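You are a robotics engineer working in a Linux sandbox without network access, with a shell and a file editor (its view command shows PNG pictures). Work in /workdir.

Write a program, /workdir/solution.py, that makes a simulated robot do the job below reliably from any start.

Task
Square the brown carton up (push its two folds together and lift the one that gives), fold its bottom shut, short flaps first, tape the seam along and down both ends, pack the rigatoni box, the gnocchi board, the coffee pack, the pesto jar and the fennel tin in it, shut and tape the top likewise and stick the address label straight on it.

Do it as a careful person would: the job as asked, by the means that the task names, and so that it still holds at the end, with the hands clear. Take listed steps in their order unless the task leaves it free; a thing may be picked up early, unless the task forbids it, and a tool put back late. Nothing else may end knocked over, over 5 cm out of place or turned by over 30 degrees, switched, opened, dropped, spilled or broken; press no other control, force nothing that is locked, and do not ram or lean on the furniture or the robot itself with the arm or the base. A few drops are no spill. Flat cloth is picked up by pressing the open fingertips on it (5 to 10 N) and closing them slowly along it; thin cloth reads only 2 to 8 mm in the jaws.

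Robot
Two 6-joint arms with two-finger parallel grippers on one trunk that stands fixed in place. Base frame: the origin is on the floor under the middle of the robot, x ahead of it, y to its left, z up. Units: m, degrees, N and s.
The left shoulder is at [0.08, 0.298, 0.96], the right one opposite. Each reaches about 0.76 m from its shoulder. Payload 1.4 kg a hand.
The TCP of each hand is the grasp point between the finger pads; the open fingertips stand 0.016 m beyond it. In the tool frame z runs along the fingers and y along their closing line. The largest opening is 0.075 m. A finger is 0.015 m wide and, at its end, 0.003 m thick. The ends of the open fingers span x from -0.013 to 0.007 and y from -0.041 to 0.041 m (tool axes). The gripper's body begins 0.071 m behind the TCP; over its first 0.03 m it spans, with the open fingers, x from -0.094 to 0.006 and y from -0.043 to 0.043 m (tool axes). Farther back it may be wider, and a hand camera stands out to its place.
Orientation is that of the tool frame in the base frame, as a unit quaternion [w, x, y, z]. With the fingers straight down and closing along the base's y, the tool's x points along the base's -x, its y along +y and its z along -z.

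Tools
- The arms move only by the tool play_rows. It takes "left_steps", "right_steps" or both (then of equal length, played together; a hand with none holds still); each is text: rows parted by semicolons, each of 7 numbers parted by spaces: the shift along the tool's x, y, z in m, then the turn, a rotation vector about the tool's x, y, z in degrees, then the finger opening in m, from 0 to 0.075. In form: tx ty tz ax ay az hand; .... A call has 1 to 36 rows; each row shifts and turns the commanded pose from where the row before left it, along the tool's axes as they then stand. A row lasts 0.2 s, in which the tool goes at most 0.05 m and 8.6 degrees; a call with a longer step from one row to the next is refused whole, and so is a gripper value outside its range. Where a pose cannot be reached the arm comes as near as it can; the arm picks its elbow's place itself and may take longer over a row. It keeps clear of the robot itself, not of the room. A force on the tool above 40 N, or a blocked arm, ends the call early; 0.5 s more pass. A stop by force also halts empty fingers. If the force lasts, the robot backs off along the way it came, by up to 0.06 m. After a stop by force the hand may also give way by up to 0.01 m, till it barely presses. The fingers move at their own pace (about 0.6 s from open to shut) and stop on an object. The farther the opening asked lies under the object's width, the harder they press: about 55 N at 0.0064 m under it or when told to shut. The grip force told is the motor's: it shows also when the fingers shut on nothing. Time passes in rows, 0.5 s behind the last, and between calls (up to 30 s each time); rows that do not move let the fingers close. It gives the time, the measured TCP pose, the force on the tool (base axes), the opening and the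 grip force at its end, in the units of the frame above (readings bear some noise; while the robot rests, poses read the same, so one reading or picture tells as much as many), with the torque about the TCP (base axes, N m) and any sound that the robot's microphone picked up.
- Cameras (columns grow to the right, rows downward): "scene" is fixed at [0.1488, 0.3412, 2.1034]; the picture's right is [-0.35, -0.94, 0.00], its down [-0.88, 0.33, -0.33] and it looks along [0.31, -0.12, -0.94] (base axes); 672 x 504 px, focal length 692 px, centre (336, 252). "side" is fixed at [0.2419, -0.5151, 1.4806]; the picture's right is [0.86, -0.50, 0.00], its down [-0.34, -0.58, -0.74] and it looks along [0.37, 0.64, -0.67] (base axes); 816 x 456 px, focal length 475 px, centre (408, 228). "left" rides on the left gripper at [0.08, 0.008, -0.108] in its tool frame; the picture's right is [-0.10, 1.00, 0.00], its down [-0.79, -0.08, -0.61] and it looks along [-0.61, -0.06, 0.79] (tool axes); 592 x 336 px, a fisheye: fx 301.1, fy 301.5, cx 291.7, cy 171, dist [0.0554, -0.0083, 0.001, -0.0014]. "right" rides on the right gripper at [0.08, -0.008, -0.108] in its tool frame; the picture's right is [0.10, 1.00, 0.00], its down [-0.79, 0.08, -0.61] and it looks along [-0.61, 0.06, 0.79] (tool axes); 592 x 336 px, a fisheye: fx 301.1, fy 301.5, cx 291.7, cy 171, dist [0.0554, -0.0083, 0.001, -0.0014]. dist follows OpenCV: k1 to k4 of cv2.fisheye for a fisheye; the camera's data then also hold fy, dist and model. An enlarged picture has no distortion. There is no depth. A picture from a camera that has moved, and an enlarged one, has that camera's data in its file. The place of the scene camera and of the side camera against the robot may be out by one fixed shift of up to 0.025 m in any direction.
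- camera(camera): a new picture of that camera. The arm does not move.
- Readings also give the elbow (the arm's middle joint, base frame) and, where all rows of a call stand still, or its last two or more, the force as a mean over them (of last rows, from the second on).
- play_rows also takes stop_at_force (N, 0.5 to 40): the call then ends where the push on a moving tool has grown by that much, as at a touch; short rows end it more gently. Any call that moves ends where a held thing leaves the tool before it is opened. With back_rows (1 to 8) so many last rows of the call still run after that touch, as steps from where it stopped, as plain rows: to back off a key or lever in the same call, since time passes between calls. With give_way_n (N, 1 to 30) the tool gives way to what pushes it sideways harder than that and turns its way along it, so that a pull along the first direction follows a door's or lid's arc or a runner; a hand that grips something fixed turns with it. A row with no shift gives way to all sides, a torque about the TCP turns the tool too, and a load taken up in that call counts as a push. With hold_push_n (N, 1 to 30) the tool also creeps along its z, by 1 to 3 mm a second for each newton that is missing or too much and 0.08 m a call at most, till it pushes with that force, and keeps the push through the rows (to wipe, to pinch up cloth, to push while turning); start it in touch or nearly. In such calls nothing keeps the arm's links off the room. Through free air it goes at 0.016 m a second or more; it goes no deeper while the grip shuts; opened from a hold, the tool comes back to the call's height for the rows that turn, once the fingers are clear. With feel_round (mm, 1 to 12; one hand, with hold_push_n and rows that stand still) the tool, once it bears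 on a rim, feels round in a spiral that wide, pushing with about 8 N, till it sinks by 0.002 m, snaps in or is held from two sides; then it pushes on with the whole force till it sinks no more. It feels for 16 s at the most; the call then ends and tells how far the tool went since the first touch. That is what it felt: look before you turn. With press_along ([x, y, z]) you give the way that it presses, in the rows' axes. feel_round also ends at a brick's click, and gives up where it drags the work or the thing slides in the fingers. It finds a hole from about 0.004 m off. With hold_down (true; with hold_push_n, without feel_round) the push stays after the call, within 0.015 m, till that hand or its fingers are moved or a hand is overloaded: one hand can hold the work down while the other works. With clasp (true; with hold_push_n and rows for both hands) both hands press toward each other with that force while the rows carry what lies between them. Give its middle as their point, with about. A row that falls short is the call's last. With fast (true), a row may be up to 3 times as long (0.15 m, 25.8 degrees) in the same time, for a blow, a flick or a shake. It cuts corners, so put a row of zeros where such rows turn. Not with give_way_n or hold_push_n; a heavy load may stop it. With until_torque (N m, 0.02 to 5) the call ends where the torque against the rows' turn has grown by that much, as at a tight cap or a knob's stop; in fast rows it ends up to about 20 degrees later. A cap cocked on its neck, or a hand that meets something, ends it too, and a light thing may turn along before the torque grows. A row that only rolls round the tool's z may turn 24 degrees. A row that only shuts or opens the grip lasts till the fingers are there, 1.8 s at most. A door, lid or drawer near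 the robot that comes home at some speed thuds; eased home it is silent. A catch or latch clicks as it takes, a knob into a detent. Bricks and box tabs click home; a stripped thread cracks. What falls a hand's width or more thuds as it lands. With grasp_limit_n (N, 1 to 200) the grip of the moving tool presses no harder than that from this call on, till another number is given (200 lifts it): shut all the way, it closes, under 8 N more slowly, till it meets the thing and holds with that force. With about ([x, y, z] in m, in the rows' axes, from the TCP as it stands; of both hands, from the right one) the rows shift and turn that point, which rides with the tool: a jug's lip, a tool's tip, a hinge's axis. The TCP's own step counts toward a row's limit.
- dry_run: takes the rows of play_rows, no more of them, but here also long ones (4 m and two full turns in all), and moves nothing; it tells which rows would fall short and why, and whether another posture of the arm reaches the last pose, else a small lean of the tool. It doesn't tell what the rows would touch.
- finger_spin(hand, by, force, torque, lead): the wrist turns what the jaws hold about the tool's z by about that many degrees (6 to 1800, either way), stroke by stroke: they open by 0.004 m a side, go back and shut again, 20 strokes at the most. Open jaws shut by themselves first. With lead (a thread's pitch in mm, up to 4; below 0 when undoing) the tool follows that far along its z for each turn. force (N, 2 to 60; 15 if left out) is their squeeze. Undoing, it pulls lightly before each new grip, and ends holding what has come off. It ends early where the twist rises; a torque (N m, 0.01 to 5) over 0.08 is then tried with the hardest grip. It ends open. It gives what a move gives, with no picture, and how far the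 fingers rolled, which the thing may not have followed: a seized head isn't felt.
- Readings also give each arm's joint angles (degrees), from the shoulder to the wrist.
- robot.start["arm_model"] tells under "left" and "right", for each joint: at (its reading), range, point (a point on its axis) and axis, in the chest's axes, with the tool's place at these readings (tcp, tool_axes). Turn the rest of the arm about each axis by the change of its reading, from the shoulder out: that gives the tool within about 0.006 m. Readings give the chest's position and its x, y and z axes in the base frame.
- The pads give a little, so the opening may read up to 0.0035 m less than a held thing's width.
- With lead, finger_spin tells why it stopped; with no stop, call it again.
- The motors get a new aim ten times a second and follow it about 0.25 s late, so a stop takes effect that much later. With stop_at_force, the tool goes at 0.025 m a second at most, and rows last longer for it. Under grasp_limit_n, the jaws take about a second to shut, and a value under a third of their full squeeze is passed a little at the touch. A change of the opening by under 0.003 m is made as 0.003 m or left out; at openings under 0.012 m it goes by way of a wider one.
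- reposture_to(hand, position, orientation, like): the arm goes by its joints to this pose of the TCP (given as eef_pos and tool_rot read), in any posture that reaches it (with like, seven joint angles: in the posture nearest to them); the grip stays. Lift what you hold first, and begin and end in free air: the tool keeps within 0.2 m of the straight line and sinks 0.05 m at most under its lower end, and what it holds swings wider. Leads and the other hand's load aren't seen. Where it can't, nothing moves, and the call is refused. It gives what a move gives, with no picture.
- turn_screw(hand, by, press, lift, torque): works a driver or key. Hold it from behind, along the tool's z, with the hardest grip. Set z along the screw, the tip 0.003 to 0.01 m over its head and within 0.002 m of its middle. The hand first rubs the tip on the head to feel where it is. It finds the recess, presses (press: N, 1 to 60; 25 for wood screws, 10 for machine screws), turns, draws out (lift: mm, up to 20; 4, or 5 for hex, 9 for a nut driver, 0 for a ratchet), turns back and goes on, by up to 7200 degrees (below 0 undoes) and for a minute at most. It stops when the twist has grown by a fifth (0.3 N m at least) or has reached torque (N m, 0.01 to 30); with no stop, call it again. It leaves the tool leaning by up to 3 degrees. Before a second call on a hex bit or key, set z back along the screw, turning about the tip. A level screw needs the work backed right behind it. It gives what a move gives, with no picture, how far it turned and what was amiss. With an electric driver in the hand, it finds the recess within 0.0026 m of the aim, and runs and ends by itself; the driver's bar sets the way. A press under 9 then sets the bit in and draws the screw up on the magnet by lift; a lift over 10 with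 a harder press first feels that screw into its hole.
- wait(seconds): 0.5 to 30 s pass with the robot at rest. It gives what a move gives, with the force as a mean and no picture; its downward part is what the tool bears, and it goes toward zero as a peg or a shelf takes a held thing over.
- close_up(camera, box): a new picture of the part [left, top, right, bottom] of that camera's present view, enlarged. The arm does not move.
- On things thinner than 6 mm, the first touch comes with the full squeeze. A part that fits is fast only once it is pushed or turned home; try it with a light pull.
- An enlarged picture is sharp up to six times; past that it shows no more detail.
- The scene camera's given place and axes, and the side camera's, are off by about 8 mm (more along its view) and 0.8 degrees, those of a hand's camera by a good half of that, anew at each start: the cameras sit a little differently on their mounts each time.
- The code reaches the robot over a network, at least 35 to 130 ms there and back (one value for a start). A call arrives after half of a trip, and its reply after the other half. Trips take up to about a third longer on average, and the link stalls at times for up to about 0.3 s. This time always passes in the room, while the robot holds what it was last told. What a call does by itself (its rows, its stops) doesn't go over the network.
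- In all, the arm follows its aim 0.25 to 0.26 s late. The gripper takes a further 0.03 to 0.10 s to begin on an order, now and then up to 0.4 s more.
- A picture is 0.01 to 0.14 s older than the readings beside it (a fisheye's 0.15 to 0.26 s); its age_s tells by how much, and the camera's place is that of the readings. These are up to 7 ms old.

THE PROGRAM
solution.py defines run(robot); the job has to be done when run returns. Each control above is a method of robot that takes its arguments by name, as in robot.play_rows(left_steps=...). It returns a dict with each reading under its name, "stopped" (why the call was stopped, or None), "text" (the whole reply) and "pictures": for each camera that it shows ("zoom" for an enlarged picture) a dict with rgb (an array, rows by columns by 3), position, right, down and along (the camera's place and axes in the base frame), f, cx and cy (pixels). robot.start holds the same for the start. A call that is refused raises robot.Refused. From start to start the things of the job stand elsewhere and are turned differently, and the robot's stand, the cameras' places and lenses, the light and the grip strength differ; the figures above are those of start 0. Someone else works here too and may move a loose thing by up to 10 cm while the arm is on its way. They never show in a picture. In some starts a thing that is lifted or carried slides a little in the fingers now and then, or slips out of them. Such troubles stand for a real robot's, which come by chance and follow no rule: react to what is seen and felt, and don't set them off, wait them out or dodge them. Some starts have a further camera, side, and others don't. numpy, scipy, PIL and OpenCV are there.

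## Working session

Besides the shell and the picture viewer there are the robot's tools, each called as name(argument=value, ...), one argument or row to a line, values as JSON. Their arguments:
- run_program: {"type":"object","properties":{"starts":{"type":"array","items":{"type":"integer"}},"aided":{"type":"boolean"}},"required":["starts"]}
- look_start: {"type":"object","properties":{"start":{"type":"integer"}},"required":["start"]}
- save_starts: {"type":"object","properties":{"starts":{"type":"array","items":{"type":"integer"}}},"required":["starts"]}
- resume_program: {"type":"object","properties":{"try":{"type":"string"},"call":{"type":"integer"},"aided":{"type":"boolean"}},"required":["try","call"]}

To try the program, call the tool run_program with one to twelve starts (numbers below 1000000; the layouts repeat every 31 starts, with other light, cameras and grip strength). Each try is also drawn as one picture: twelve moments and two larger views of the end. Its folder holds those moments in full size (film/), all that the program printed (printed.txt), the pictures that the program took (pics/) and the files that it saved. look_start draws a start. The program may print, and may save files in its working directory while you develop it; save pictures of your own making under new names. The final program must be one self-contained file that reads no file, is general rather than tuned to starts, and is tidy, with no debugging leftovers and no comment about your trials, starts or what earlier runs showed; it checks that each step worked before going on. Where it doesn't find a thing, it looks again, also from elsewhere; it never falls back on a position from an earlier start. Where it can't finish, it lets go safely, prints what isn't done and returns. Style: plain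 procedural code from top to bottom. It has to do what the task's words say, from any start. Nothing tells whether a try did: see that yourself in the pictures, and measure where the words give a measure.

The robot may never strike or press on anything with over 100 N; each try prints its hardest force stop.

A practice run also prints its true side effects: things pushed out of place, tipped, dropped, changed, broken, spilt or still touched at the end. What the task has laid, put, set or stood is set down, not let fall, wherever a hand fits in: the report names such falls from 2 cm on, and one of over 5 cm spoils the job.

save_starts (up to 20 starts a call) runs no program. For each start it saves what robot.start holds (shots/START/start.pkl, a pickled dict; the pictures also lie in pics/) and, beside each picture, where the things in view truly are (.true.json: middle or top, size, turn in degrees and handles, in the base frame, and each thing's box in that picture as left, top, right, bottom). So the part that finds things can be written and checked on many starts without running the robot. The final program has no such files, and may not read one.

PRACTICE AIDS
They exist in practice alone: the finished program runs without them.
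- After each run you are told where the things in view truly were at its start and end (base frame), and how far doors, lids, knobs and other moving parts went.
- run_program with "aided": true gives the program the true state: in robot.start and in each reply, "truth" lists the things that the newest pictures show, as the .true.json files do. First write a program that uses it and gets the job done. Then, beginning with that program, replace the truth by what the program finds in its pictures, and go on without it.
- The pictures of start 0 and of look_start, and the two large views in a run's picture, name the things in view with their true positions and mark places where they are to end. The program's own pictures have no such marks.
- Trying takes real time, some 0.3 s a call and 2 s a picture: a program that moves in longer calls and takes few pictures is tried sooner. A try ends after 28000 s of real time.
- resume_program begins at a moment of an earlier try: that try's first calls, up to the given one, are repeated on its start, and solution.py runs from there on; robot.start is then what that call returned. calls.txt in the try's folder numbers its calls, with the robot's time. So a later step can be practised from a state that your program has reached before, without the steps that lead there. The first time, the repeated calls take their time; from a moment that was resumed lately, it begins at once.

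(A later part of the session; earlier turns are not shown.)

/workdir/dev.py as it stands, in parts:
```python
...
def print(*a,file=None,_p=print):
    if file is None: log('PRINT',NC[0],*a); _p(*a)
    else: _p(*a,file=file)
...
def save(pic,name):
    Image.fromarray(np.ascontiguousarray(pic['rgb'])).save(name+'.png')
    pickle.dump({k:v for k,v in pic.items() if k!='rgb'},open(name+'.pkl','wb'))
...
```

View /workdir/runs/079_start139/film.png

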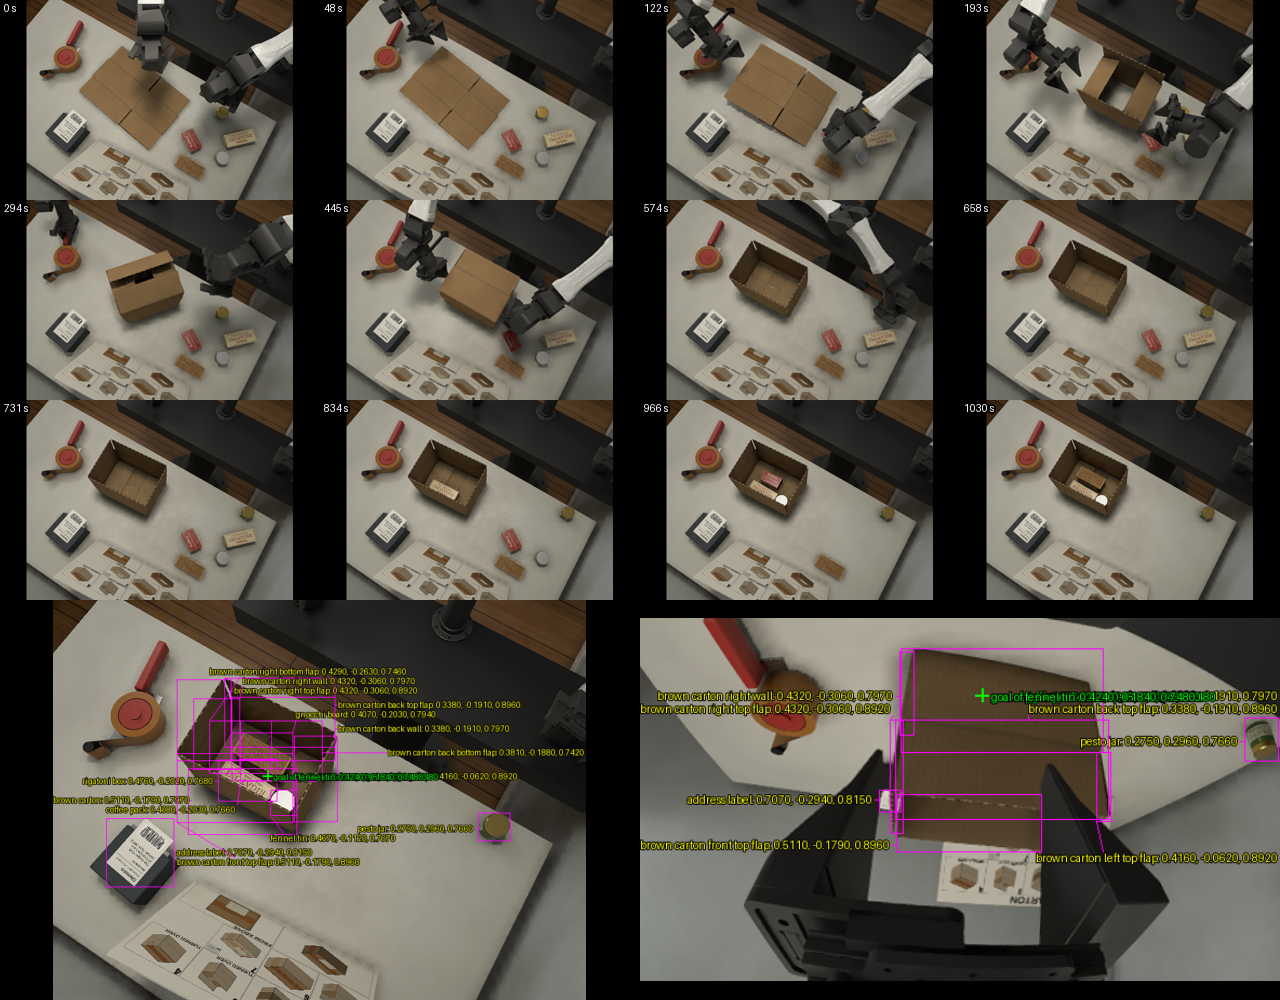

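```bash
cd /workdir; cat > endm.py <<'E'
import sys
from PIL import Image, ImageDraw
import glob
tags=sys.argv[2:]
ims=[]
for t in tags:
    f=sorted(glob.glob(f'runs/{t}/film/*.png'))[-1]
    im=Image.open(f).convert('RGB')
    ImageDraw.Draw(im).text((4,4),t,fill=(255,255,0))
    ims.append(im)
print(ims[0].size)
w,h=ims[0].size
cols=3
rows=(len(ims)+cols-1)//cols
M=Image.new('RGB',(w*cols,h*rows))
for i,im in enumerate(ims): M.paste(im,((i%cols)*w,(i//cols)*h))
M.save(sys.argv[1])
E
python3 endm.py v/m.png 079_start126 079_start128 079_start129 079_start130 079_start132 079_start133; python3 endm.py v/m2.png 079_start135 079_start136 079_start137 079_start138 079_start140; grep -n "out of reach" *.py | grep -E "^(kin|mot|see|plan|job|pack)\.py"
```

```text
(640, 400)
(640, 400)
job.py:1034:        need(not S.gun_taken or reaches_gun(S.gun, [GUN_GRASP]), "the tape gun has fallen out of reach")
kin.py:81:    """Joint angles for a TCP pose and the smallest margin to a limit in degrees (below 0: out of reach)."""
mot.py:147:        if reply["stopped"] or "out of reach" in reply["text"]:
mot.py:151:            raise Stopped(reply["stopped"] or "out of reach")
plan.py:45:    """How many degrees the joints have left at a waypoint; below 0, it is out of reach."""
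```

```bash
cd /workdir; sed -n '1,330p' pack.py
```

```text
Grasp = namedtuple("Grasp", "tilt offset twist lean", defaults=(0.0, 0.0, 0.0))


def is_long(name):
    return len(GOODS[name].size) > 1


def grasp_height(name, grasp):
    """How high above the foot of one of the goods the TCP goes."""
    return max(0.6 * S.shapes[name].height, 0.016 * cos(grasp.tilt) + 0.0075 * abs(sin(grasp.tilt)) + 0.04 * abs(sin(grasp.lean)))


def round_good(name, at, grasp, back=0.0):
    """The open hand round one of the goods, or drawn back from there. The fingers are tilted toward its yaw."""
    R = rz(at.yaw + grasp.twist) @ rx(grasp.lean) @ ry(-grasp.tilt) @ DOWN
    return Way(vec(*at.p[:2], TABLE + grasp_height(name, grasp)) + grasp.offset * rz(at.yaw) @ X - back * R @ Z, R, 0.075)


def packing_grasp(name):
    return Grasp(0, 0.02) if is_long(name) else Grasp(35)


def fetching_grasps(name):
    """Grasps for the left hand, each with a cost for how awkward it is."""
    length, low = GOODS[name].size[0], GOODS[name].height < 0.02
    tilts = (-30, -15, 0, 15, 30, 40, 44 if low else 50)
    if not is_long(name):
        return [(0.1 * abs(tilt - 20), Grasp(tilt)) for tilt in tilts] + [(6, Grasp(50, -0.01))]
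    return [(0.1 * abs(tilt - 10) + 10 * abs(part) + 0.2 * abs(twist) + 0.25 * abs(lean), Grasp(tilt, part * length, twist, lean))
            for tilt in tilts for part in (0, -0.2, 0.2, -0.36) for twist in (0, 10, -10, 20, -20)
            for lean in ((0, 8, -8) if low else (0, 10, -10, 20, -20))]


def hindrance(hand, name, at, grasp):
    blocks = [*S.around, *room_blocks()[2:], *loose_blocks(name)]
    return strain([{hand: round_good(name, at, grasp, back)} for back in (0, 0.07)], blocks)


def best_grasp(hand, name, at, grasps):
    """Gives what hinders the best grasp, the thing with the yaw along which it is taken, and that grasp."""
    outward = bearing(at.p - vec(0.06, 0.3 * SIDE[hand], 0))
    if len(S.shapes[name].size) == 1:
        yaws = outward + np.arange(-120, 121, 20)
    else:
        yaws = at.yaw + np.arange(0, 360, 180 if is_long(name) else 90)
    at, grasp = cheapest([(cost + 0.02 * abs(wrap(yaw - outward)), (at._replace(yaw=yaw), grasp)) for yaw in yaws for cost, grasp in grasps],
                         lambda choice: 2 * hindrance(hand, name, *choice))[1]
    return hindrance(hand, name, at, grasp), at, grasp


def handover_spot(box, name, at, grasp):
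    """A free place beside the carton where the left hand can set the thing down and the right hand can take it, after its cost."""
    def extra(spot):
        cost = 3000 * max(0, 0.01 + GOODS[name].size[0] / 2 - gaps(spot.p, S.around + loose_blocks(name)))
        cost += hindrance("left", name, spot, grasp._replace(twist=0, lean=0)) if cost < 60 else 0
        return cost + sum(best_grasp("right", name, spot._replace(p=spot.p + slip), [(0, packing_grasp(name))])[0] if cost < 60 else 500
                          for slip in (vec(0.008, 0.008, 0), vec(0, -0.008, 0)))

    spots = [Find(vec(x, box.c[1] + HALF_LONG + y, at.p[2]), yaw, 0) for x in np.arange(max(0.3, S.edge + 0.055), 0.49, 0.02)
             for y in np.arange(0.07, 0.2, 0.02) for yaw in range(-160, 121, 20)]
    return cheapest([(20 * np.linalg.norm(spot.p - vec(0.38, 0.05, at.p[2])) + 30 * max(0, S.edge + 0.11 - spot.p[0])
                      + 0.02 * abs(spot.yaw + 20), spot) for spot in spots], extra)


def in_slot(box, name, far, level, up=0.0, grip=None):
    """The right hand with one of the goods in the carton: long ones on the right, round ones on the left, in two rows."""
    grasp, lean = packing_grasp(name), 20 * far
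    height = CARD + level + grasp_height(name, grasp) * cos(lean) + 0.026 * sin(lean)
    return Way(on(box, 0.037 if far else -0.021, -0.006 if is_long(name) else 0.066, height - WALL + up),
               box.F @ ry(-lean) @ tool(90, grasp.tilt), grip)


def packing(box):
    return [{"right": in_slot(box, name, far, 0, up)} for name in ("coffee pack", "pesto jar") for far in (0, 1) for up in (0, 0.22)]


def packing_spot():
    return free_spot(standing((0.43, -0.17), 0, lower=SHUT), lambda at: packing(at) + holding(at))


def next_slot(name):
    """Whether it goes into the far row, and on what level. The board shares a row with one of the other long things."""
    before = [other for other in S.packed if is_long(other) == is_long(name)]
    if len(before) == 2 or before == ["gnocchi board"]:
        return len(before) == 1, 0 if before[0] == "gnocchi board" and len(before) == 2 else GOODS[before[-1]].height
    return not before, 0


def lies_inside(box, name):
    pic = snap("scene", box.c, 0.2)
    return max(find_good(pic, S.shapes[name], box.c, (0.07, 0.1), TABLE + level).score for level in (CARD, 0.04)) > 1.1


def find_goods(box, errands):
    """Gives the goods that are seen on the table, and notes those that have slipped into the carton."""
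    pic, unseen = spot_goods([name for name in reversed(GOODS) if name not in S.packed])
    if S.carried in unseen and lies_inside(box, S.carried):
        S.packed.append(S.carried)
        del S.goods[S.carried]
    lost = [name for name in unseen if name not in S.packed and not seek_good(pic, name, errands[name])]
    go_to_rest()
    return [name for name in reversed(GOODS) if name not in S.packed + lost]


def take_good(hand, name, at, grasp):
    """Goes to one of the goods, makes sure that it still lies there, and grips it."""
    over = round_good(name, at, grasp, 0.07)
    travel({hand: raised(over, max(0.03, (1.0 if hand == "right" else 0.92) - over.p[2]))})
    play({hand: [over]}, rest=1)
    seen = find_good(snap(hand), S.shapes[name], at.p, 0.03)
    along, across, _ = (seen.p - at.p) @ rz(at.yaw)
    log(hand[0], name[:3], '%.1f/%.0f/%.0f' % (seen.score, 1000 * along, 1000 * across))
    turned = is_long(name) and abs(sin(seen.yaw - at.yaw)) > 0.3
    if seen.score < 0.55 or abs(across) > 0.018 or abs(along) > 0.026 or turned:
        doubt(at.p, name)
    else:
        at = at._replace(p=at.p + np.clip(across, -0.01, 0.01) * rz(at.yaw) @ Y)
    play({hand: [round_good(name, at, grasp, back) for back in (0.05, 0)]}, step=0.012, rest=1)
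    if pose(hand)[0][2] > S.cmd[hand].p[2] + 0.01:
        raise Stopped("the fingers did not get round the " + name)
    play({hand: [S.cmd[hand]._replace(grip=0)]}, rest=1, grasp_limit_n=18)
    if width(hand) < 0.03:
        raise Stopped("the %s is not in the jaws" % name)
    S.load[hand], S.sources[hand] = (1.0, ZERO), S.cmd[hand]


def let_go(hand, opening):
    unload(hand)
    play({hand: [S.cmd[hand]._replace(grip=opening)]}, rest=2, grasp_limit_n=200)


def hand_over(box, name, at, grasp):
    """The left hand brings one of the goods to where the right hand can take it."""
    level, spot = grasp._replace(twist=0, lean=0), handover_spot(box, name, at, grasp)[1]
    take_good("left", name, at, grasp)
    start, end = S.cmd["left"], round_good(name, spot, level)._replace(grip=0)
    play({"left": [raised(start, 0.03)]}, step=0.015)
    inward = (start.p - vec(0.06, 0.3, start.p[2])) / (start.p[0] - 0.06)
    clear = raised(start, 0.03)._replace(p=start.p + 0.03 * Z - max(0, start.p[0] + 0.12 - S.bounds[0]) * inward)
    blocks = loose_blocks(name)
    path = [blend(S.cmd["left"], clear, t) for t in (0.5, 1)] + swing_path("left", raised(end, 0.03), clear)
    if blocks and any(leeway("left", way, blocks) < 0.01 or gaps(way.p * vec(1, 1, 0) + TABLE * Z, blocks) < 0.11 for way in path[:-1]):
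        path = [raised(way, 0.05) for way in [S.cmd["left"], *path]]
    play({"left": path + [raised(end, 0.026)]}, step=0.025, swing=6)
    set_down("left", end)
    S.goods[name] = spot
    let_go("left", 0.075)
    play({"left": [drawn_back(S.cmd["left"], 0.05), raised(drawn_back(S.cmd["left"], 0.06), 0.12)]})


def hooking(name, at, pulled=0.0, up=0.0):
    """The shut left fingers, leaning over the far edge of one of the goods."""
    outward = bearing(at.p - vec(0.06, 0.3, 0))
    across = rz(at.yaw) @ Y * np.sign(cos(at.yaw + 90 - outward))
    along = -rz(at.yaw) @ X * np.sign(cos(at.yaw - outward))
    edge = at.p + 0.026 * across + 0.015 * along if is_long(name) else at.p + 0.026 * rz(outward) @ X
    return tip(edge + (0.014 - pulled) * rz(outward) @ X + (up - 0.003) * Z, tool(outward, 50), 0)


def draw_nearer(name):
    at = S.goods[name]
    travel({"left": hooking(name, at, 0.05, 0.12)})
    play({"left": [hooking(name, at, 0, 0.03)]})
    play({"left": [hooking(name, at), hooking(name, at, 0.08)]}, step=0.01)
    peek('hooked', c=at.p, half=0.2)
    play({"left": [hooking(name, at, 0.07, 0.02), hooking(name, at, 0.1, 0.15)]})
    S.goods[name] = at._replace(p=at.p - 0.06 * unit((at.p - vec(0.06, 0.3, 0)) * vec(1, 1, 0)))


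def stow(box, name, at, grasp):
    """The right hand takes one of the goods and sets it down in the carton."""
    take_good("right", name, at, grasp)
    S.carried, (far, level) = name, next_slot(name)
    start, high = S.cmd["right"], box.c[2] + FLAP + 0.055
    end = in_slot(box, name, far, level)
    play({"right": [raised(start, 0.02)]}, step=0.012)
    play({"right": [raised(start, high - start.p[2])]})
    play({"right": swing_path("right", raised(end, high - end.p[2]))}, step=0.025, swing=6, rest=1)
    play({"right": [raised(end, 0.03)]}, step=0.018)
    set_down("right", end)
    log('in', ((pose("right")[0] - end.p) * 1000).round(0))
    if pose("right")[0][2] > end.p[2] + 0.02:
        raise Stopped("the %s did not get down into the carton" % name)
    S.packed.append(name)
    del S.goods[name]
    let_go("right", min(0.075, width("right") + 0.014))
    play({"right": [raised(end, 0.05), raised(end, high - end.p[2])]}, step=0.02)


def pack_goods(box):
    """Packs the goods, the nearest first. Each move begins with a new look."""
    errands, S.carried = dict.fromkeys(GOODS, 0), None
    while len(S.packed) < len(GOODS):
        seen = [name for name in find_goods(box, errands) if errands[name] < 8]
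        if len(S.packed) == len(GOODS):
            break
        need(seen, "not packed: " + ", ".join(name for name in GOODS if name not in S.packed))
        again = fit_carton([snap("scene", middle_of(box), 0.25)], box)
        if again.support < 0.6 or np.linalg.norm(again.box.c - box.c) > 0.007 or abs(heading(again.box.F) - heading(box.F)) > 2.5:
            box = locate(box).box
            box = bring_carton(box, packing_spot())
            go_to_rest()
        board_waits = not any(map(is_long, S.packed)) and not errands["gnocchi board"]
        seen.sort(key=lambda name: np.linalg.norm(S.goods[name].p - vec(0.06, 0.3, 0)) + 0.3 * (name == "gnocchi board" and board_waits))
        plans = {name: best_grasp("right", name, S.goods[name], [(0, packing_grasp(name))]) for name in seen}
        name = next((name for name in seen if plans[name][0] < 3 + 4 * errands[name] and not (name == "gnocchi board" and board_waits)), None)
        if name:
            tried(stow, box, name, *plans[name][1:])
        else:
            plans = {name: best_grasp("left", name, S.goods[name], fetching_grasps(name)) for name in seen}
            name = cheapest([(max(3, plans[name][0]), name) for name in seen],
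                            lambda name: max(0, handover_spot(box, name, *plans[name][1:])[0] - 8))[1]
            log('plan', name[:3], '%.0f' % plans[name][0]) if plans[name][0] > 3 else None
            if plans[name][0] > 6 and errands[name] < 3 and strain([{"left": hooking(name, S.goods[name])}]) < 25:
                tried(draw_nearer, name)
            else:
                tried(hand_over, box, name, *plans[name][1:])
        errands[name] += 1
    return locate(box).box


def at_label(at, dip, back=0.0, up=0.0, grip=0.03):
    """The right hand, lying flat, with the near end of the label between its fingertips."""
    return tip(at.p - (0.045 + back) * rz(at.yaw) @ X + up * Z, tool(at.yaw, 90 - dip, 90), grip)


def label_place(box):
    return Find(on(box, 0.041, 0, CARD), heading(box.F) + 90, 0)


def on_label(box, along, up=0.0, newtons=0.0, across=0.0, grip=0.0):
    return tip(on(box, 0.041 + across, along, CARD + 0.004 + up), box.F @ tool(0, 42), grip, -newtons * Z)


def fetching_label(back=0.0):
    dip = next((dip for dip in range(5, 40, 5) if to_spare("right", at_label(S.label, dip, 0.03)) > 2), 40)
    return [at_label(S.label, dip + 20, 0.07, 0.1), at_label(S.label, dip + 5, 0.04), at_label(S.label, dip, back),
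            at_label(S.label, dip + 5, 0.03, 0.012, None), at_label(S.label, dip + 15, 0.08, 0.1, None)]


def labelling(box):
    return [{"right": at_label(label_place(box), 18, 0, 0.009, 0)}, {"right": at_label(label_place(box), 22, 0.04, 0.02, 0)},
            {"left": on_label(box, 0.04)}, {"left": on_label(box, -0.05)}, *holding(box)]


def labelling_spot(room=0.04):
    """A place where the label can be stuck on, and which leaves so much room to the arm that fetches it."""
    arm = [arm_balls("right", way) for way in (fetching_label() if S.label else ())]

    def in_the_way(box):
        shut = [block(box.c, heading(box.F), 2 * HALF_WIDE, 2 * HALF_LONG, box.c[2])]
        return 1000 * max([0, *(room - (gaps(points, shut) - radii).min() for points, radii in arm)])

    return free_spot(standing((0.46, -0.04), -15, SHUT, SHUT), labelling, (0, -10, 10), in_the_way)


def look_for_label():
    """Finds the label on its feeder with the scene camera or, failing that, with the right hand's."""
    go_to_rest()
    rough = find_label(snap("scene"), (0.65, -0.3), (0.22, 0.22), LABEL_LEVEL)
    found = find_label(snap("scene", rough.p, 0.15), rough.p, 0.02, LABEL_LEVEL)
    near = S.label.p if S.label else vec(S.edge + 0.45, -0.27, LABEL_LEVEL)
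    for shift in (0, 0.1, -0.1):
        log('label', versus('address label', found))
        if found.score > 1.3:
            break
        found = find_label(look_at("right", near + shift * Y, 0.27, (-30, 0, 30), S.around), near + shift * Y, 0.12, LABEL_LEVEL)
    need(found.score > 1.3, "the label was not found")
    return found


def take_label(back):
    """Pinches the label's free end, so much nearer to its edge than usual, and peels it off the feeder."""
    high, before, there, off, away = fetching_label(back)
    travel({"right": high})
    play({"right": [before]}, step=0.02, rest=1)
    seen = find_label(snap("scene", S.label.p, 0.15), S.label.p, 0.03, LABEL_LEVEL)
    log('still %.2f %.0f' % (seen.score, 1000 * np.linalg.norm(seen.p - S.label.p)))
    if seen.score < 0.9 or np.linalg.norm(seen.p - S.label.p) > 0.008:
        doubt(S.label.p, "label")
    play({"right": [there]}, step=0.008, rest=1)
    if contact("right")[2] > S.label.p[2] + 0.015:
        raise Stopped("the fingers do not get down to the label")
    play({"right": [there._replace(grip=0)]}, rest=3, grasp_limit_n=200)
    log('label w', width("right"))
    peek('pinch', c=S.label.p, half=0.2)
    if width("right") > 0.002:
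        play({"right": [there, before]}, step=0.012)
        raise Stopped("the jaws have caught the label's feeder")
    play({"right": [off, away]}, step=0.01, rest=1)
    left = find_label(snap("scene", S.label.p, 0.15), S.label.p, 0.01, LABEL_LEVEL)
    log('left %.2f' % left.score)
    peek('taken', c=S.label.p, half=0.25)
    if left.score > 1.2:
        raise Stopped("the label is still on its feeder")


def dab(box, along, across=0.0, grip=0.0):
    """Waypoints that lift the left fingers off the label and press them on it at another place."""
    here = S.cmd["left"]
    return [here._replace(push=ZERO), raised(here, 0.012)] + [on_label(box, along, up, push, across, grip) for up, push in ((0.012, 0), (0, 0), (0, 10))]


def stick_label(box):
    """Lays the label's far end on the flap, lowers the rest, and presses it on with the left hand."""
    at = label_place(box)
    play({"right": swing_path("right", at_label(at, 18, -0.02, 0.11, None)), "left": swing_path("left", on_label(box, 0.12, 0.1))}, step=0.02, swing=5, rest=2)
    peek('label0', c=at.p, half=0.2)
    play({"right": [at_label(at, 18, 0.102 * (cos(slope) - 1), 0.102 * sin(slope), None) for slope in (42, 32, 22, 12, 5)]}, step=0.008, rest=1)
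    peek('label1', c=at.p, half=0.2)
    play({"left": [on_label(box, 0.035, 0.03)]})
    for along in (0.035, 0.005):
        play({"left": dab(box, along)}, step=0.008, rest=1)
    peek('label2', c=at.p, half=0.2)
    play({"right": [at_label(at, 18, 0, 0.011, 0.008), at_label(at, 20, 0.03, 0.012, 0.008)]}, step=0.006, rest=1)
    peek('label3', c=at.p, half=0.2)
    play({"right": [at_label(at, 35, 0.1, 0.08, 0.008)]})
    for place in ((-0.025, 0, 0), (-0.048, 0, 0), (0, 0.024, 0.075), (0, -0.024, 0.075)):
        play({"left": dab(box, *place)}, step=0.012, rest=1)
    play({"left": [on_label(box, 0, up, 0, -0.024, 0.075) for up in (0, 0.12)]}, step=0.02)


def put_label_on(box):
    for back, room in ((0, 0.04), (0, 0.055), (0.005, 0.07), (-0.005, 0.07), (0.008, 0.07)):
        S.label = look_for_label()
        box = bring_carton(locate(box).box, labelling_spot(room))
        mark('label')
        if tried(take_label, back):
```

View /workdir/v/m.png

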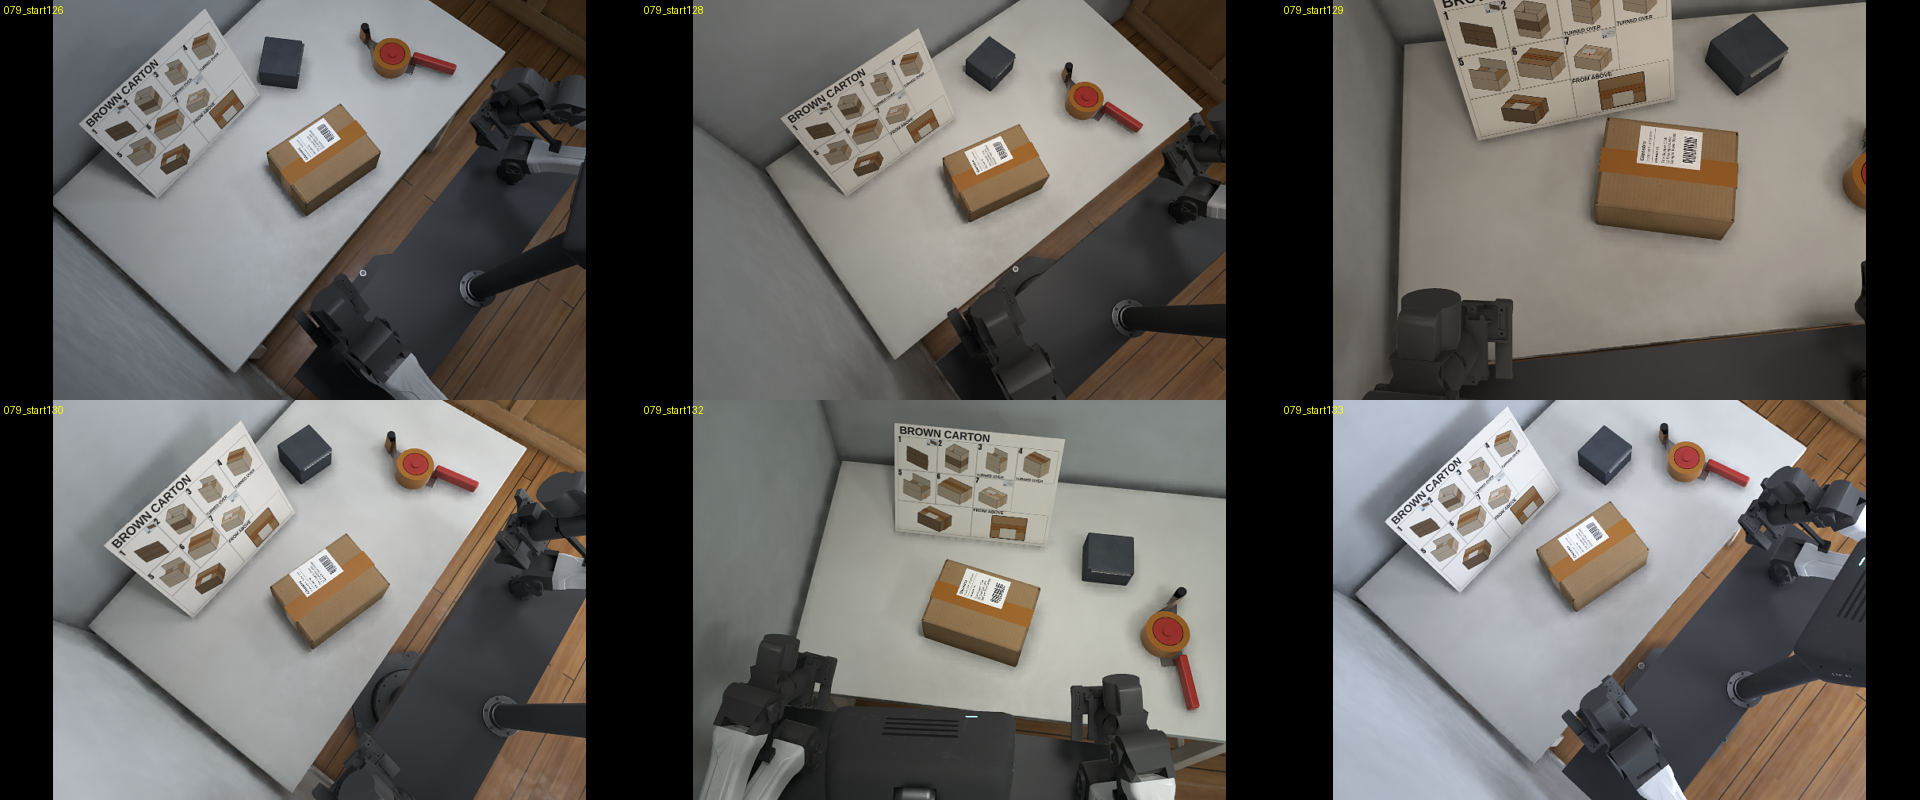

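View /workdir/v/m2.png

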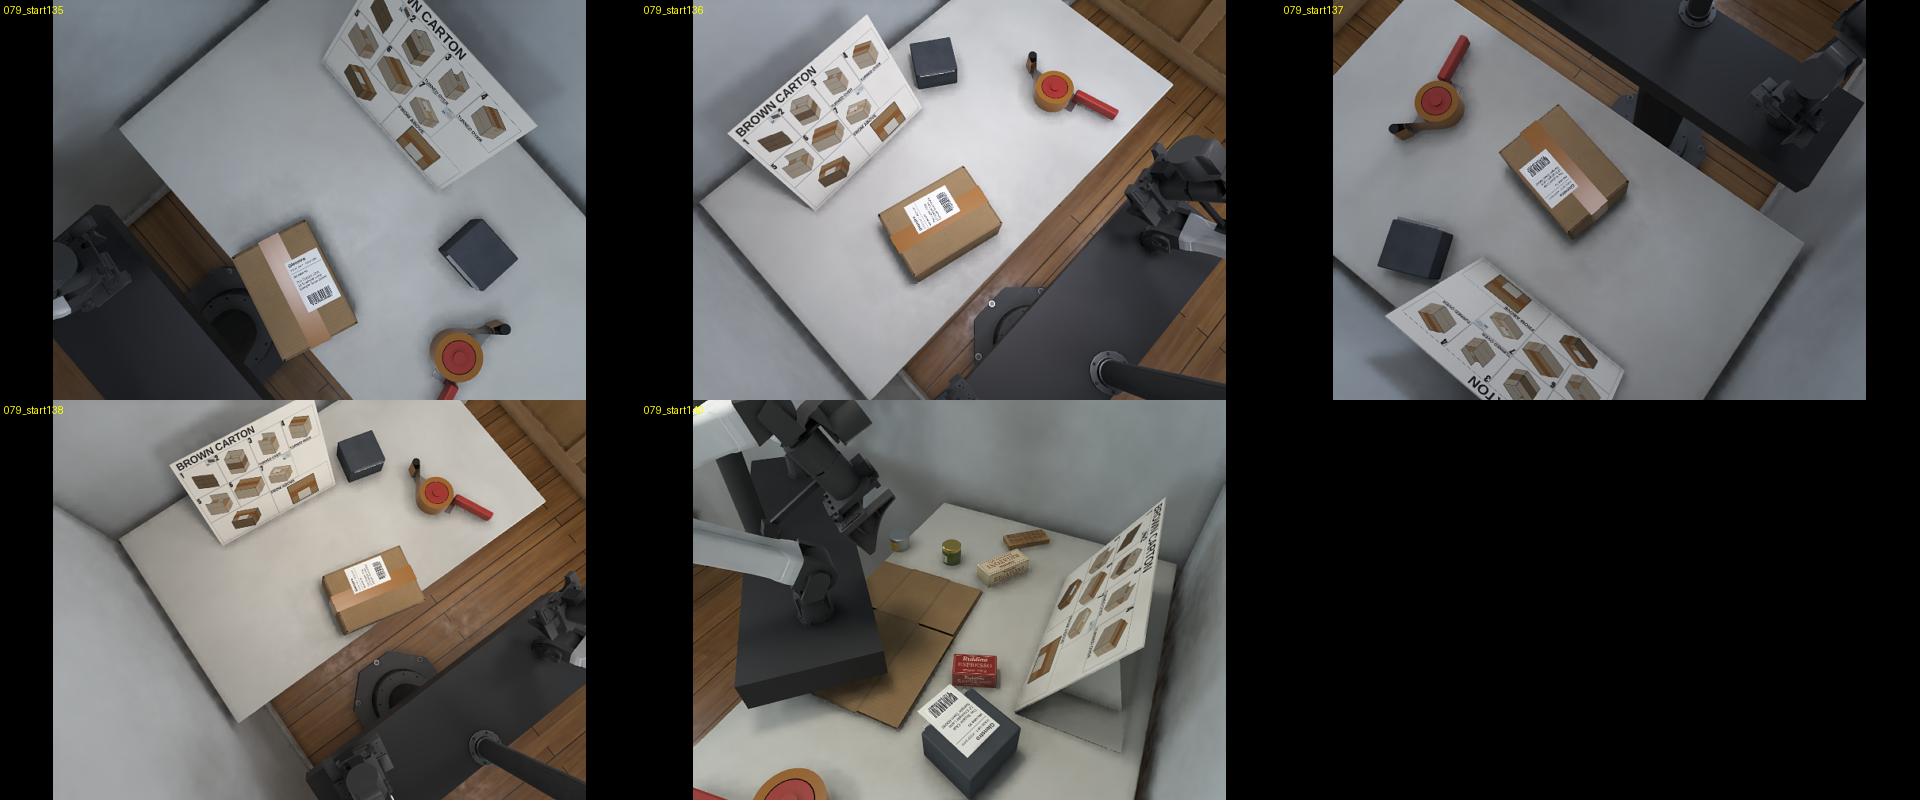

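```bash
cd /workdir; sed -n '1,260p' plan.py
```

```text
CAMERA = vec(0.08, 0, -0.108)
REST, ASIDE = vec(8, -55, 130, 75, 90, 0), vec(50, -20, 100, 45, 90, 0)
ROLLER, HUB, HANDLE, GUN_MASS = 0.012, vec(-0.099, 0.06, 0), vec(-0.193, 0.036, -0.003), vec(-0.113, 0.045, 0)


def block(middle, yaw, length, breadth, top, bottom=TABLE):
    return vec(middle[0], middle[1], (top + bottom) / 2), rz(yaw), vec(length, breadth, top - bottom) / 2


STAND = block((0, 0), 0, 0.316, 0.86, 0.893, 0.82)


def loose_blocks(without=None):
    """The goods on the table, the label's feeder and the tape gun."""
    blocks = [block(at.p, at.yaw, S.shapes[name].size[0], S.shapes[name].size[-1], at.p[2])
              for name, at in S.goods.items() if name != without]
    if S.label:
        blocks.append(block(S.label.p + 0.026 * rz(S.label.yaw) @ X, S.label.yaw, 0.15, 0.14, 0.82))
    if S.gun:
        G = rz(S.gun.yaw)
        blocks += [block(S.gun.p, S.gun.yaw, 0.11, 0.11, 0.8), block(S.gun.p + G @ vec(-0.04, -0.035, 0), S.gun.yaw, 0.32, 0.06, 0.8)]
    return blocks


def room_blocks():
    """The table, the robot's stand, all that lies to the left of the goods, and the leaflet's place behind them."""
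    return [block((0.5, 0), 0, 3, 3, TABLE, 0), STAND,
            block((0.5, S.bounds[1] + 0.5), 0, 3, 1, 2), block((S.bounds[0] + 0.5, 0.11), 0, 1, 0.46, 1.0)]


def carton_block(box):
    return block(box.c, heading(box.F), 2 * HALF_WIDE + 0.01, 2 * HALF_LONG + 0.01, box.c[2] + FLAP * cos(min(box.upper)))


def gaps(points, blocks):
    """How far each point is from the nearest block."""
    middle, F, half = (np.array(part) for part in zip(*blocks))
    d = np.abs(np.einsum("...mj,mjk->...mk", points[..., None, :] - middle, F)) - half
    return (np.linalg.norm(np.maximum(d, 0), axis=-1) + np.minimum(d.max(-1), 0)).min(-1)


def to_spare(hand, way):
    """How many degrees the joints have left at a waypoint; below 0, it is out of reach."""
    errors = S.errors[hand]
    q, spare = solve_arm(hand, way.p - errors[6:9], way.R)
    return min(spare + 3, (q - errors[:6] - LIMITS[:, 0]).min(), (LIMITS[:, 1] - q + errors[:6]).min(), q[2] - 24 + min(spare, 0))


def strain(pairs, blocks=()):
    """How many degrees the joints lack for these waypoints of the hands, plus the millimetres that they lack in room."""
    total = 0.0
    for hand, way in (item for pair in pairs for item in pair.items()):
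        points, radii = arm_balls(hand, way)
        elbow_bound = ramp(points[-1, 0], [-0.05, 0.15], [0.38, S.bounds[1]])
        from_stand = (gaps(points, [STAND]) - radii).min()
        lacks = [0.028 - from_stand, 3 * (0.021 - from_stand), points[-1, 1] + radii[-1] - elbow_bound]
        if blocks:
            lacks.append(0.012 - (gaps(points, blocks) - radii).min())
        total += max(0, 3 - to_spare(hand, way)) + 1000 * np.maximum(0, lacks).sum()
    return total


def cheapest(options, extra):
    """Of pairs of a cost and a choice, the one that costs least when the extra cost of its choice is added."""
    best = (np.inf, None)
    for cost, choice in sorted(options, key=lambda option: option[0]):
        if cost < best[0]:
            best = min(best, (cost + extra(choice), choice), key=lambda option: option[0])
    return best


def arm_balls(hand, way):
    """The arm from its elbow on, as middles and radii."""
    q = solve_arm(hand, way.p, way.R)[0]
    shoulder, elbow, pitch, wrist, _, _ = arm_points(hand, q)
    half = (0.075 if way.grip is None else way.grip) / 2
    fingers = [(x, s * y, z, r) for s in (1, -1) for x, y, z, r in
               ((0.003, half + 0.001, 0.012, 0.003), (-0.009, half + 0.001, 0.012, 0.003), (-0.004, half + 0.006, -0.015, 0.007),
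                (-0.03, half + 0.006, -0.015, 0.007), (-0.012, half + 0.022, -0.058, 0.009), (-0.07, half + 0.022, -0.058, 0.009),
                (-0.005, 0.035, -0.083, 0.012), (-0.083, 0.035, -0.083, 0.012))]
    own = np.array(fingers + [(-0.044, 0, -0.125, 0.032), (-0.044, 0, -0.166, 0.035), (*CAMERA, 0.022)])
    motor = wrist + 0.065 * unit(np.cross(np.cross(Z, pitch - shoulder), pitch - wrist))
    points = np.vstack([way.p + own[:, :3] @ way.R.T, motor, np.linspace(pitch, elbow, 5)])
    return points, np.r_[own[:, 3], 0.03, [0.042] * 5]


def whole_arm(hand, way):
    """The same with the upper arm."""
    points, radii = arm_balls(hand, way)
    return np.vstack([points, np.linspace(points[-1], vec(0.07, 0.3 * SIDE[hand], 0.96), 7)[1:]]), np.r_[radii, [0.04] * 6]


def between_arms(left, right):
    (a, thick_a), (b, thick_b) = whole_arm("left", left), whole_arm("right", right)
    return (np.linalg.norm(a[:, None] - b, axis=2) - thick_a[:, None] - thick_b).min()


def leeway(hand, way, blocks):
    """The room between the arm and the blocks."""
    points, radii = arm_balls(hand, way)
    return (gaps(points, blocks) - radii).min()


def get_to(goals, rest=0):
    """Like travel, with a second try after backing off."""
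    if not tried(travel, goals, rest):
        travel(goals, rest)


def look_at(hand, target, distance, azimuths, blocks=()):
    """Takes a picture of the target with the hand's camera, from as steeply above as the arm allows."""
    blocks, now = [*blocks, *room_blocks(), *loose_blocks()], solve_arm(hand, *S.cmd[hand][:2])[0]

    def view(azimuth, tilt):
        R = tool(azimuth, tilt - 20)
        way = Way(target - distance * tool(azimuth, tilt) @ Z - R @ CAMERA, R, 0.075)
        swing = np.abs(solve_arm(hand, way.p, R)[0] - now).max()
        return tilt + 0.1 * swing + 9999 * max(0, 0.025 - leeway(hand, way, blocks)) + 50 * strain([{hand: way}]), way

    get_to({hand: min((view(a, t) for a in azimuths for t in range(0, 61, 10)), key=lambda v: v[0])[1]}, rest=1)
    return snap(hand)


def free_spot(ideal, work, yaws=(0,), extra=lambda box: 0, inset=0.09):
    """The carton as near to the ideal as it stands well on the table, is clear of other things, and lets the hands work."""
    shifts, options = np.arange(-0.18, 0.181, 0.01), []
    moves = np.stack(np.meshgrid(shifts, shifts, [0.0]), -1).reshape(-1, 3)
    for yaw in yaws:
        box = moved(ideal, (0, 0, yaw))
        rim = np.array([on(box, a * HALF_WIDE, b * HALF_LONG, up) for a in np.linspace(-1, 1, 11) for b in np.linspace(-1, 1, 15)
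                        for up in np.linspace(-WALL, FLAP, 11)]) * vec(1, 1, 0) + (TABLE + 0.01) * Z
        gap = np.array([gaps(moves + point, loose_blocks()) for point in np.unique(rim.round(3), axis=0)]).min(0)
        short = np.maximum(S.edge + inset - middle_of(box)[0], 0.19 - rim[:, 0].min()) - moves[:, 0]
        cramp = 10 * np.maximum(0, 0.02 - gap) + 30 * np.maximum(0, 0.012 - gap) + 20 * np.maximum(0, short)
        costs = np.linalg.norm(moves, axis=1) + 0.002 * abs(yaw) + cramp
        costs += [0.008 * extra(moved(box, move)) for move in moves]
        options += [(costs[k], moved(box, moves[k])) for k in np.argsort(costs)[:500]]
    return cheapest(options, lambda box: 0.008 * strain(work(box), loose_blocks()))[1]


def watch(box):
    """Puts both hands up beside the carton, with their cameras on it."""
    middle = middle_of(box)
    get_to({h: tip(vec(min(middle[0] - 0.07, 0.36), middle[1] + 0.21 * s, middle[2] + 0.17), tool(-65 * s, 28), 0.075)
            for h, s in SIDE.items()}, rest=1)


def carton_pictures(box):
    return [snap("scene", middle_of(box), 0.25), snap("left"), snap("right")]


def go_to_rest():
    rest = {h: Way(*arm_points(h, REST)[4:], 0.075) for h in SIDE}
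    away = {h: way for h, way in rest.items() if np.linalg.norm(way.p - S.cmd[h].p) > 0.001 or h in S.adrift}
    if away:
        get_to(away)


def best_fit(pics, guesses, reach, turns=(0,)):
    """The best fit that begins at one of the guesses or, while none is good, within the reach of them."""
    steps = np.arange(-reach, reach + 0.01, 0.06)
    shifts = [(x, y, a) for a in turns for x in steps for y in steps] + [(0, 0, 20), (0, 0, -20)]
    fits = []
    for shift in sorted(shifts, key=lambda shift: np.linalg.norm(shift * vec(1, 1, 0.004))):
        fits += [fit_carton(pics, moved(box, shift)) for box in guesses]
        if max(fit.support for fit in fits) > 0.78:
            break
    return max(fits, key=lambda fit: fit.support)


def locate(*guesses):
    """Looks where the carton is and how it stands. If it isn't near a guess, looks for it with the arms out of the way."""
    watch(guesses[0])
    fit = best_fit(carton_pictures(guesses[0]), guesses, 0.06)
    if fit.support < 0.66:
        go_to_rest()
        scene = snap("scene", middle_of(guesses[0]), 0.4)
        rough = best_fit([scene], guesses, 0.18, (0, 30, -30)).box
        watch(rough)
        fit = best_fit([scene, snap("left"), snap("right")], [rough, *guesses], 0.06)
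        need(fit.support > 0.45, "the carton is not to be seen as it should stand")
    S.around = [carton_block(fit.box)]
    return fit
```

```bash
cd /workdir; sed -n '95,260p' mot.py; sed -n '60,130p' kin.py
```

```text
            axis = np.cross(pitch - point, shoulder - point)
            if np.linalg.norm(axis) > 0.04:
                R = turn(unit(axis)) @ R
            else:
                point = point + 0.002 * unit(shoulder - point)
        elif np.abs(q - allowed).max() < 1:
            break
    return point - R @ S.point[hand], R


def command(hand, way):
    """The pose to ask for, so that the soft joints come to rest at the waypoint under its push and the load."""
    bend = np.zeros(6)
    weight, centre = S.load[hand]
    if weight or way.push.any():
        q = solve_arm(hand, way.p, way.R)[0]
        near = [arm_points(hand, q + d)[4:] for d in np.vstack([np.zeros(6), 0.1 * np.eye(6)])]
        work = np.array([(p + R @ S.point[hand]) @ way.push + (p + R @ centre)[2] * weight for p, R in near])
        bend = np.degrees((work[1:] - work[0]) / np.radians(0.1) / STIFFNESS)
    errors = S.errors[hand]
    return eased(hand, *offset_pose(hand, way.p - errors[6:9], way.R, bend - errors[:6]))


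def play(paths, step=0.03, swing=7.0, rest=0, **options):
    """Takes each hand through its list of waypoints; the lists run in step."""
    rows = {h: [] for h in paths}
    at = {h: S.cmd[h] for h in paths}
    sent = {h: S.sent[h] for h in paths}
    for k in range(max(len(w) for w in paths.values())):
        goal, n = {}, 1
        for h, ways in paths.items():
            g = Way(*ways[min(k, len(ways) - 1)])
            goal[h] = g._replace(grip=at[h].grip) if g.grip is None else g
            (p0, R0), sent[h] = sent[h], command(h, g)
            n = max(n, np.linalg.norm(sent[h][0] - p0) / step, np.linalg.norm(turn_of(R0.T @ sent[h][1])) / swing)
        n = int(np.ceil(n - 1e-6))
        for h in paths:
            rows[h] += [blend(at[h], goal[h], (i + 1) / n) for i in range(n)]
        at = goal
    for h in rows:
        rows[h] += [rows[h][-1]] * rest
    for k in range(0, len(rows[h]), 36):
        for h in rows:
            text = []
            for way in rows[h][k:k + 36]:
                (p0, R0), (p1, R1) = S.sent[h], command(h, way)
                shift, spin = R0.T @ (p1 - p0), turn_of(R0.T @ R1)
                part = 1 / max(1.0, np.linalg.norm(shift) / 0.049, np.linalg.norm(spin) / 8.5)
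                text.append("%.5f %.5f %.5f %.3f %.3f %.3f %.4f" % (*(part * shift), *(part * spin), way.grip))
                S.sent[h], S.cmd[h] = (p0 + R0 @ (part * shift), R0 @ turn(part * spin)), way
            options[h + "_steps"] = ";".join(text)
        reply = call("play_rows", **options)
        if reply["stopped"] or "out of reach" in reply["text"]:
            for h in SIDE:
                S.sent[h], S.cmd[h] = read_pose(h), Way(*pose(h), S.cmd[h].grip)
            S.adrift = set(SIDE)
            raise Stopped(reply["stopped"] or "out of reach")


def contact(hand, way=None):
    """Where the hand's working point is, or would be at a waypoint."""
    p, R = pose(hand) if way is None else way[:2]
    return p + R @ S.point[hand]


def effort(hand):
    """The force that the working point exerts, judged by how far it lags behind its waypoint."""
    way = S.cmd[hand]
    q = solve_arm(hand, way.p, way.R)[0]
    near = np.array([contact(hand, arm_points(hand, q + d)[4:]) for d in np.vstack([np.zeros(6), 0.1 * np.eye(6)])])
    lever = (near[1:] - near[0]) / np.radians(0.1)
    softness = lever.T @ (lever / STIFFNESS[:, None]) + 0.0006 * np.eye(3)
    return way.push + np.linalg.solve(softness, contact(hand, way) - contact(hand))


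def guide(hand, ways, most=3.0, **options):
    """Like play for one hand, but makes up for what holds it back. Along its push the hand follows the surface."""
    for way in ways:
        into, drag = unit(way.push), effort(hand)
        for normal in (S.into, into):
            drag = drag - normal * (normal @ drag)
        drag *= min(1.0, most / (np.linalg.norm(drag) + 1e-9))
        depth = np.clip(into @ (contact(hand) - contact(hand, way)), -0.012, 0.012) if S.into @ into > 0.9 else 0.0
        S.into = into
        play({hand: [way._replace(p=way.p + depth * into, push=way.push + drag)]}, **options)


def raised(way, by, grip=None):
    return Way(way.p + by * Z, way.R, grip)


def drawn_back(way, by):
    return Way(way.p - by * way.R @ Z, way.R, way.grip)


def joint_path(hand, *postures):
    """Waypoints along which the joints turn evenly from one posture to the next."""
    postures = [solve_arm(hand, *S.cmd[hand][:2])[0], *postures]
    return [Way(*arm_points(hand, a + t * (b - a))[4:], 0.075)
            for a, b in zip(postures, postures[1:]) for t in np.linspace(0.25, 1, 4)]


def swing_path(hand, goal, start=None, n=6):
    """Waypoints along which the joints turn evenly. The working point goes round the shoulder and rises early or sinks late."""
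    start, axis = start or S.cmd[hand], vec(0.06, 0.3 * SIDE[hand], 0)
    q0, q1 = (solve_arm(hand, *eased(hand, *way[:2]))[0] for way in (start, goal))
    a, b = (contact(hand, way) - axis for way in (start, goal))
    angle, ways = wrap(bearing(b) - bearing(a)), []
    for t in np.arange(1, n) / n:
        point = axis + rz(t * angle) @ (a + t * (rz(-angle) @ b - a)) + t * (1 - t) * abs(b[2] - a[2]) * Z
        R = arm_points(hand, q0 + t * (q1 - q0))[5]
        ways.append(Way(point - R @ S.point[hand], R, goal.grip))
    return ways + [goal]


def travel(goals, rest=0):
    """Takes the hands through free air. One that was stopped on an earlier move is given its place afresh."""
    play({h: swing_path(h, way) for h, way in goals.items()}, step=0.035, rest=rest)
    for hand in S.adrift & set(goals):
        x, y, z, w = Rot.from_matrix(S.sent[hand][1]).as_quat().tolist()
        call("reposture_to", hand=hand, position=S.sent[hand][0].tolist(), orientation=[w, x, y, z])
        S.adrift.remove(hand)
def ramp(a, xs, ys):
    return float(np.interp(a, xs, ys))


def bearing(v):
    return np.degrees(np.arctan2(v[1], v[0]))


def arm_points(hand, q):
    """Shoulder, elbow, wrist pitch joint, wrist middle, TCP and tool axes for six joint angles."""
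    s = SIDE[hand]
    A = rz(-s * q[0])
    shoulder = vec(0.06, 0.3 * s, 0.96) + A @ vec(0.02, 0, 0)
    elbow = shoulder + A @ ry(q[1]) @ vec(0, 0, 0.264)
    pitch = elbow + A @ ry(q[1] + q[2]) @ vec(-0.06, 0, 0.245)
    wrist = pitch + A @ ry(q[1] + q[2] + q[3]) @ vec(0, 0, 0.074)
    R = A @ ry(q[1] + q[2] + q[3] - 180) @ rx(s * (q[4] - 90)) @ DOWN @ rz(-s * q[5])
    return shoulder, elbow, pitch, wrist, wrist + R @ WRIST_TO_TCP, R


def solve_arm(hand, p, R):
    """Joint angles for a TCP pose and the smallest margin to a limit in degrees (below 0: out of reach)."""
    s = SIDE[hand]
    w = p - R @ WRIST_TO_TCP - vec(0.06, 0.3 * s, 0.96)
    az = np.degrees(np.arctan2(w[1], w[0]))
    M = rz(-az) @ R
    z = M[:, 2]
    yaw = np.degrees(np.arcsin(np.clip(z[1], -1, 1)))
    phi = wrap(np.degrees(np.arctan2(-z[0], -z[2])) + 45) - 45
    N = (ry(phi) @ rx(yaw) @ DOWN).T @ M
    roll = np.degrees(np.arctan2(N[1, 0], N[0, 0]))
    r = np.hypot(w[0], w[1]) - 0.02 + 0.074 * np.sin(np.radians(phi))
    h = w[2] + 0.074 * np.cos(np.radians(phi))
    a, b, d = 0.264, 0.25224, np.hypot(r, h)
    c = (d * d - a * a - b * b) / (2 * a * b)
    bend = np.arccos(np.clip(c, -1, 1))
    q2 = np.degrees(np.arctan2(r, h) - np.arctan2(b * np.sin(bend), a + b * np.cos(bend)))
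    q3 = np.degrees(bend) + 13.76
    q = vec(-s * az, q2, q3, phi + 180 - q2 - q3, 90 + s * yaw, -s * roll)
    margin = min((q - LIMITS[:, 0]).min(), (LIMITS[:, 1] - q).min(), (a + b - d) * 1000)
    return q, margin
```

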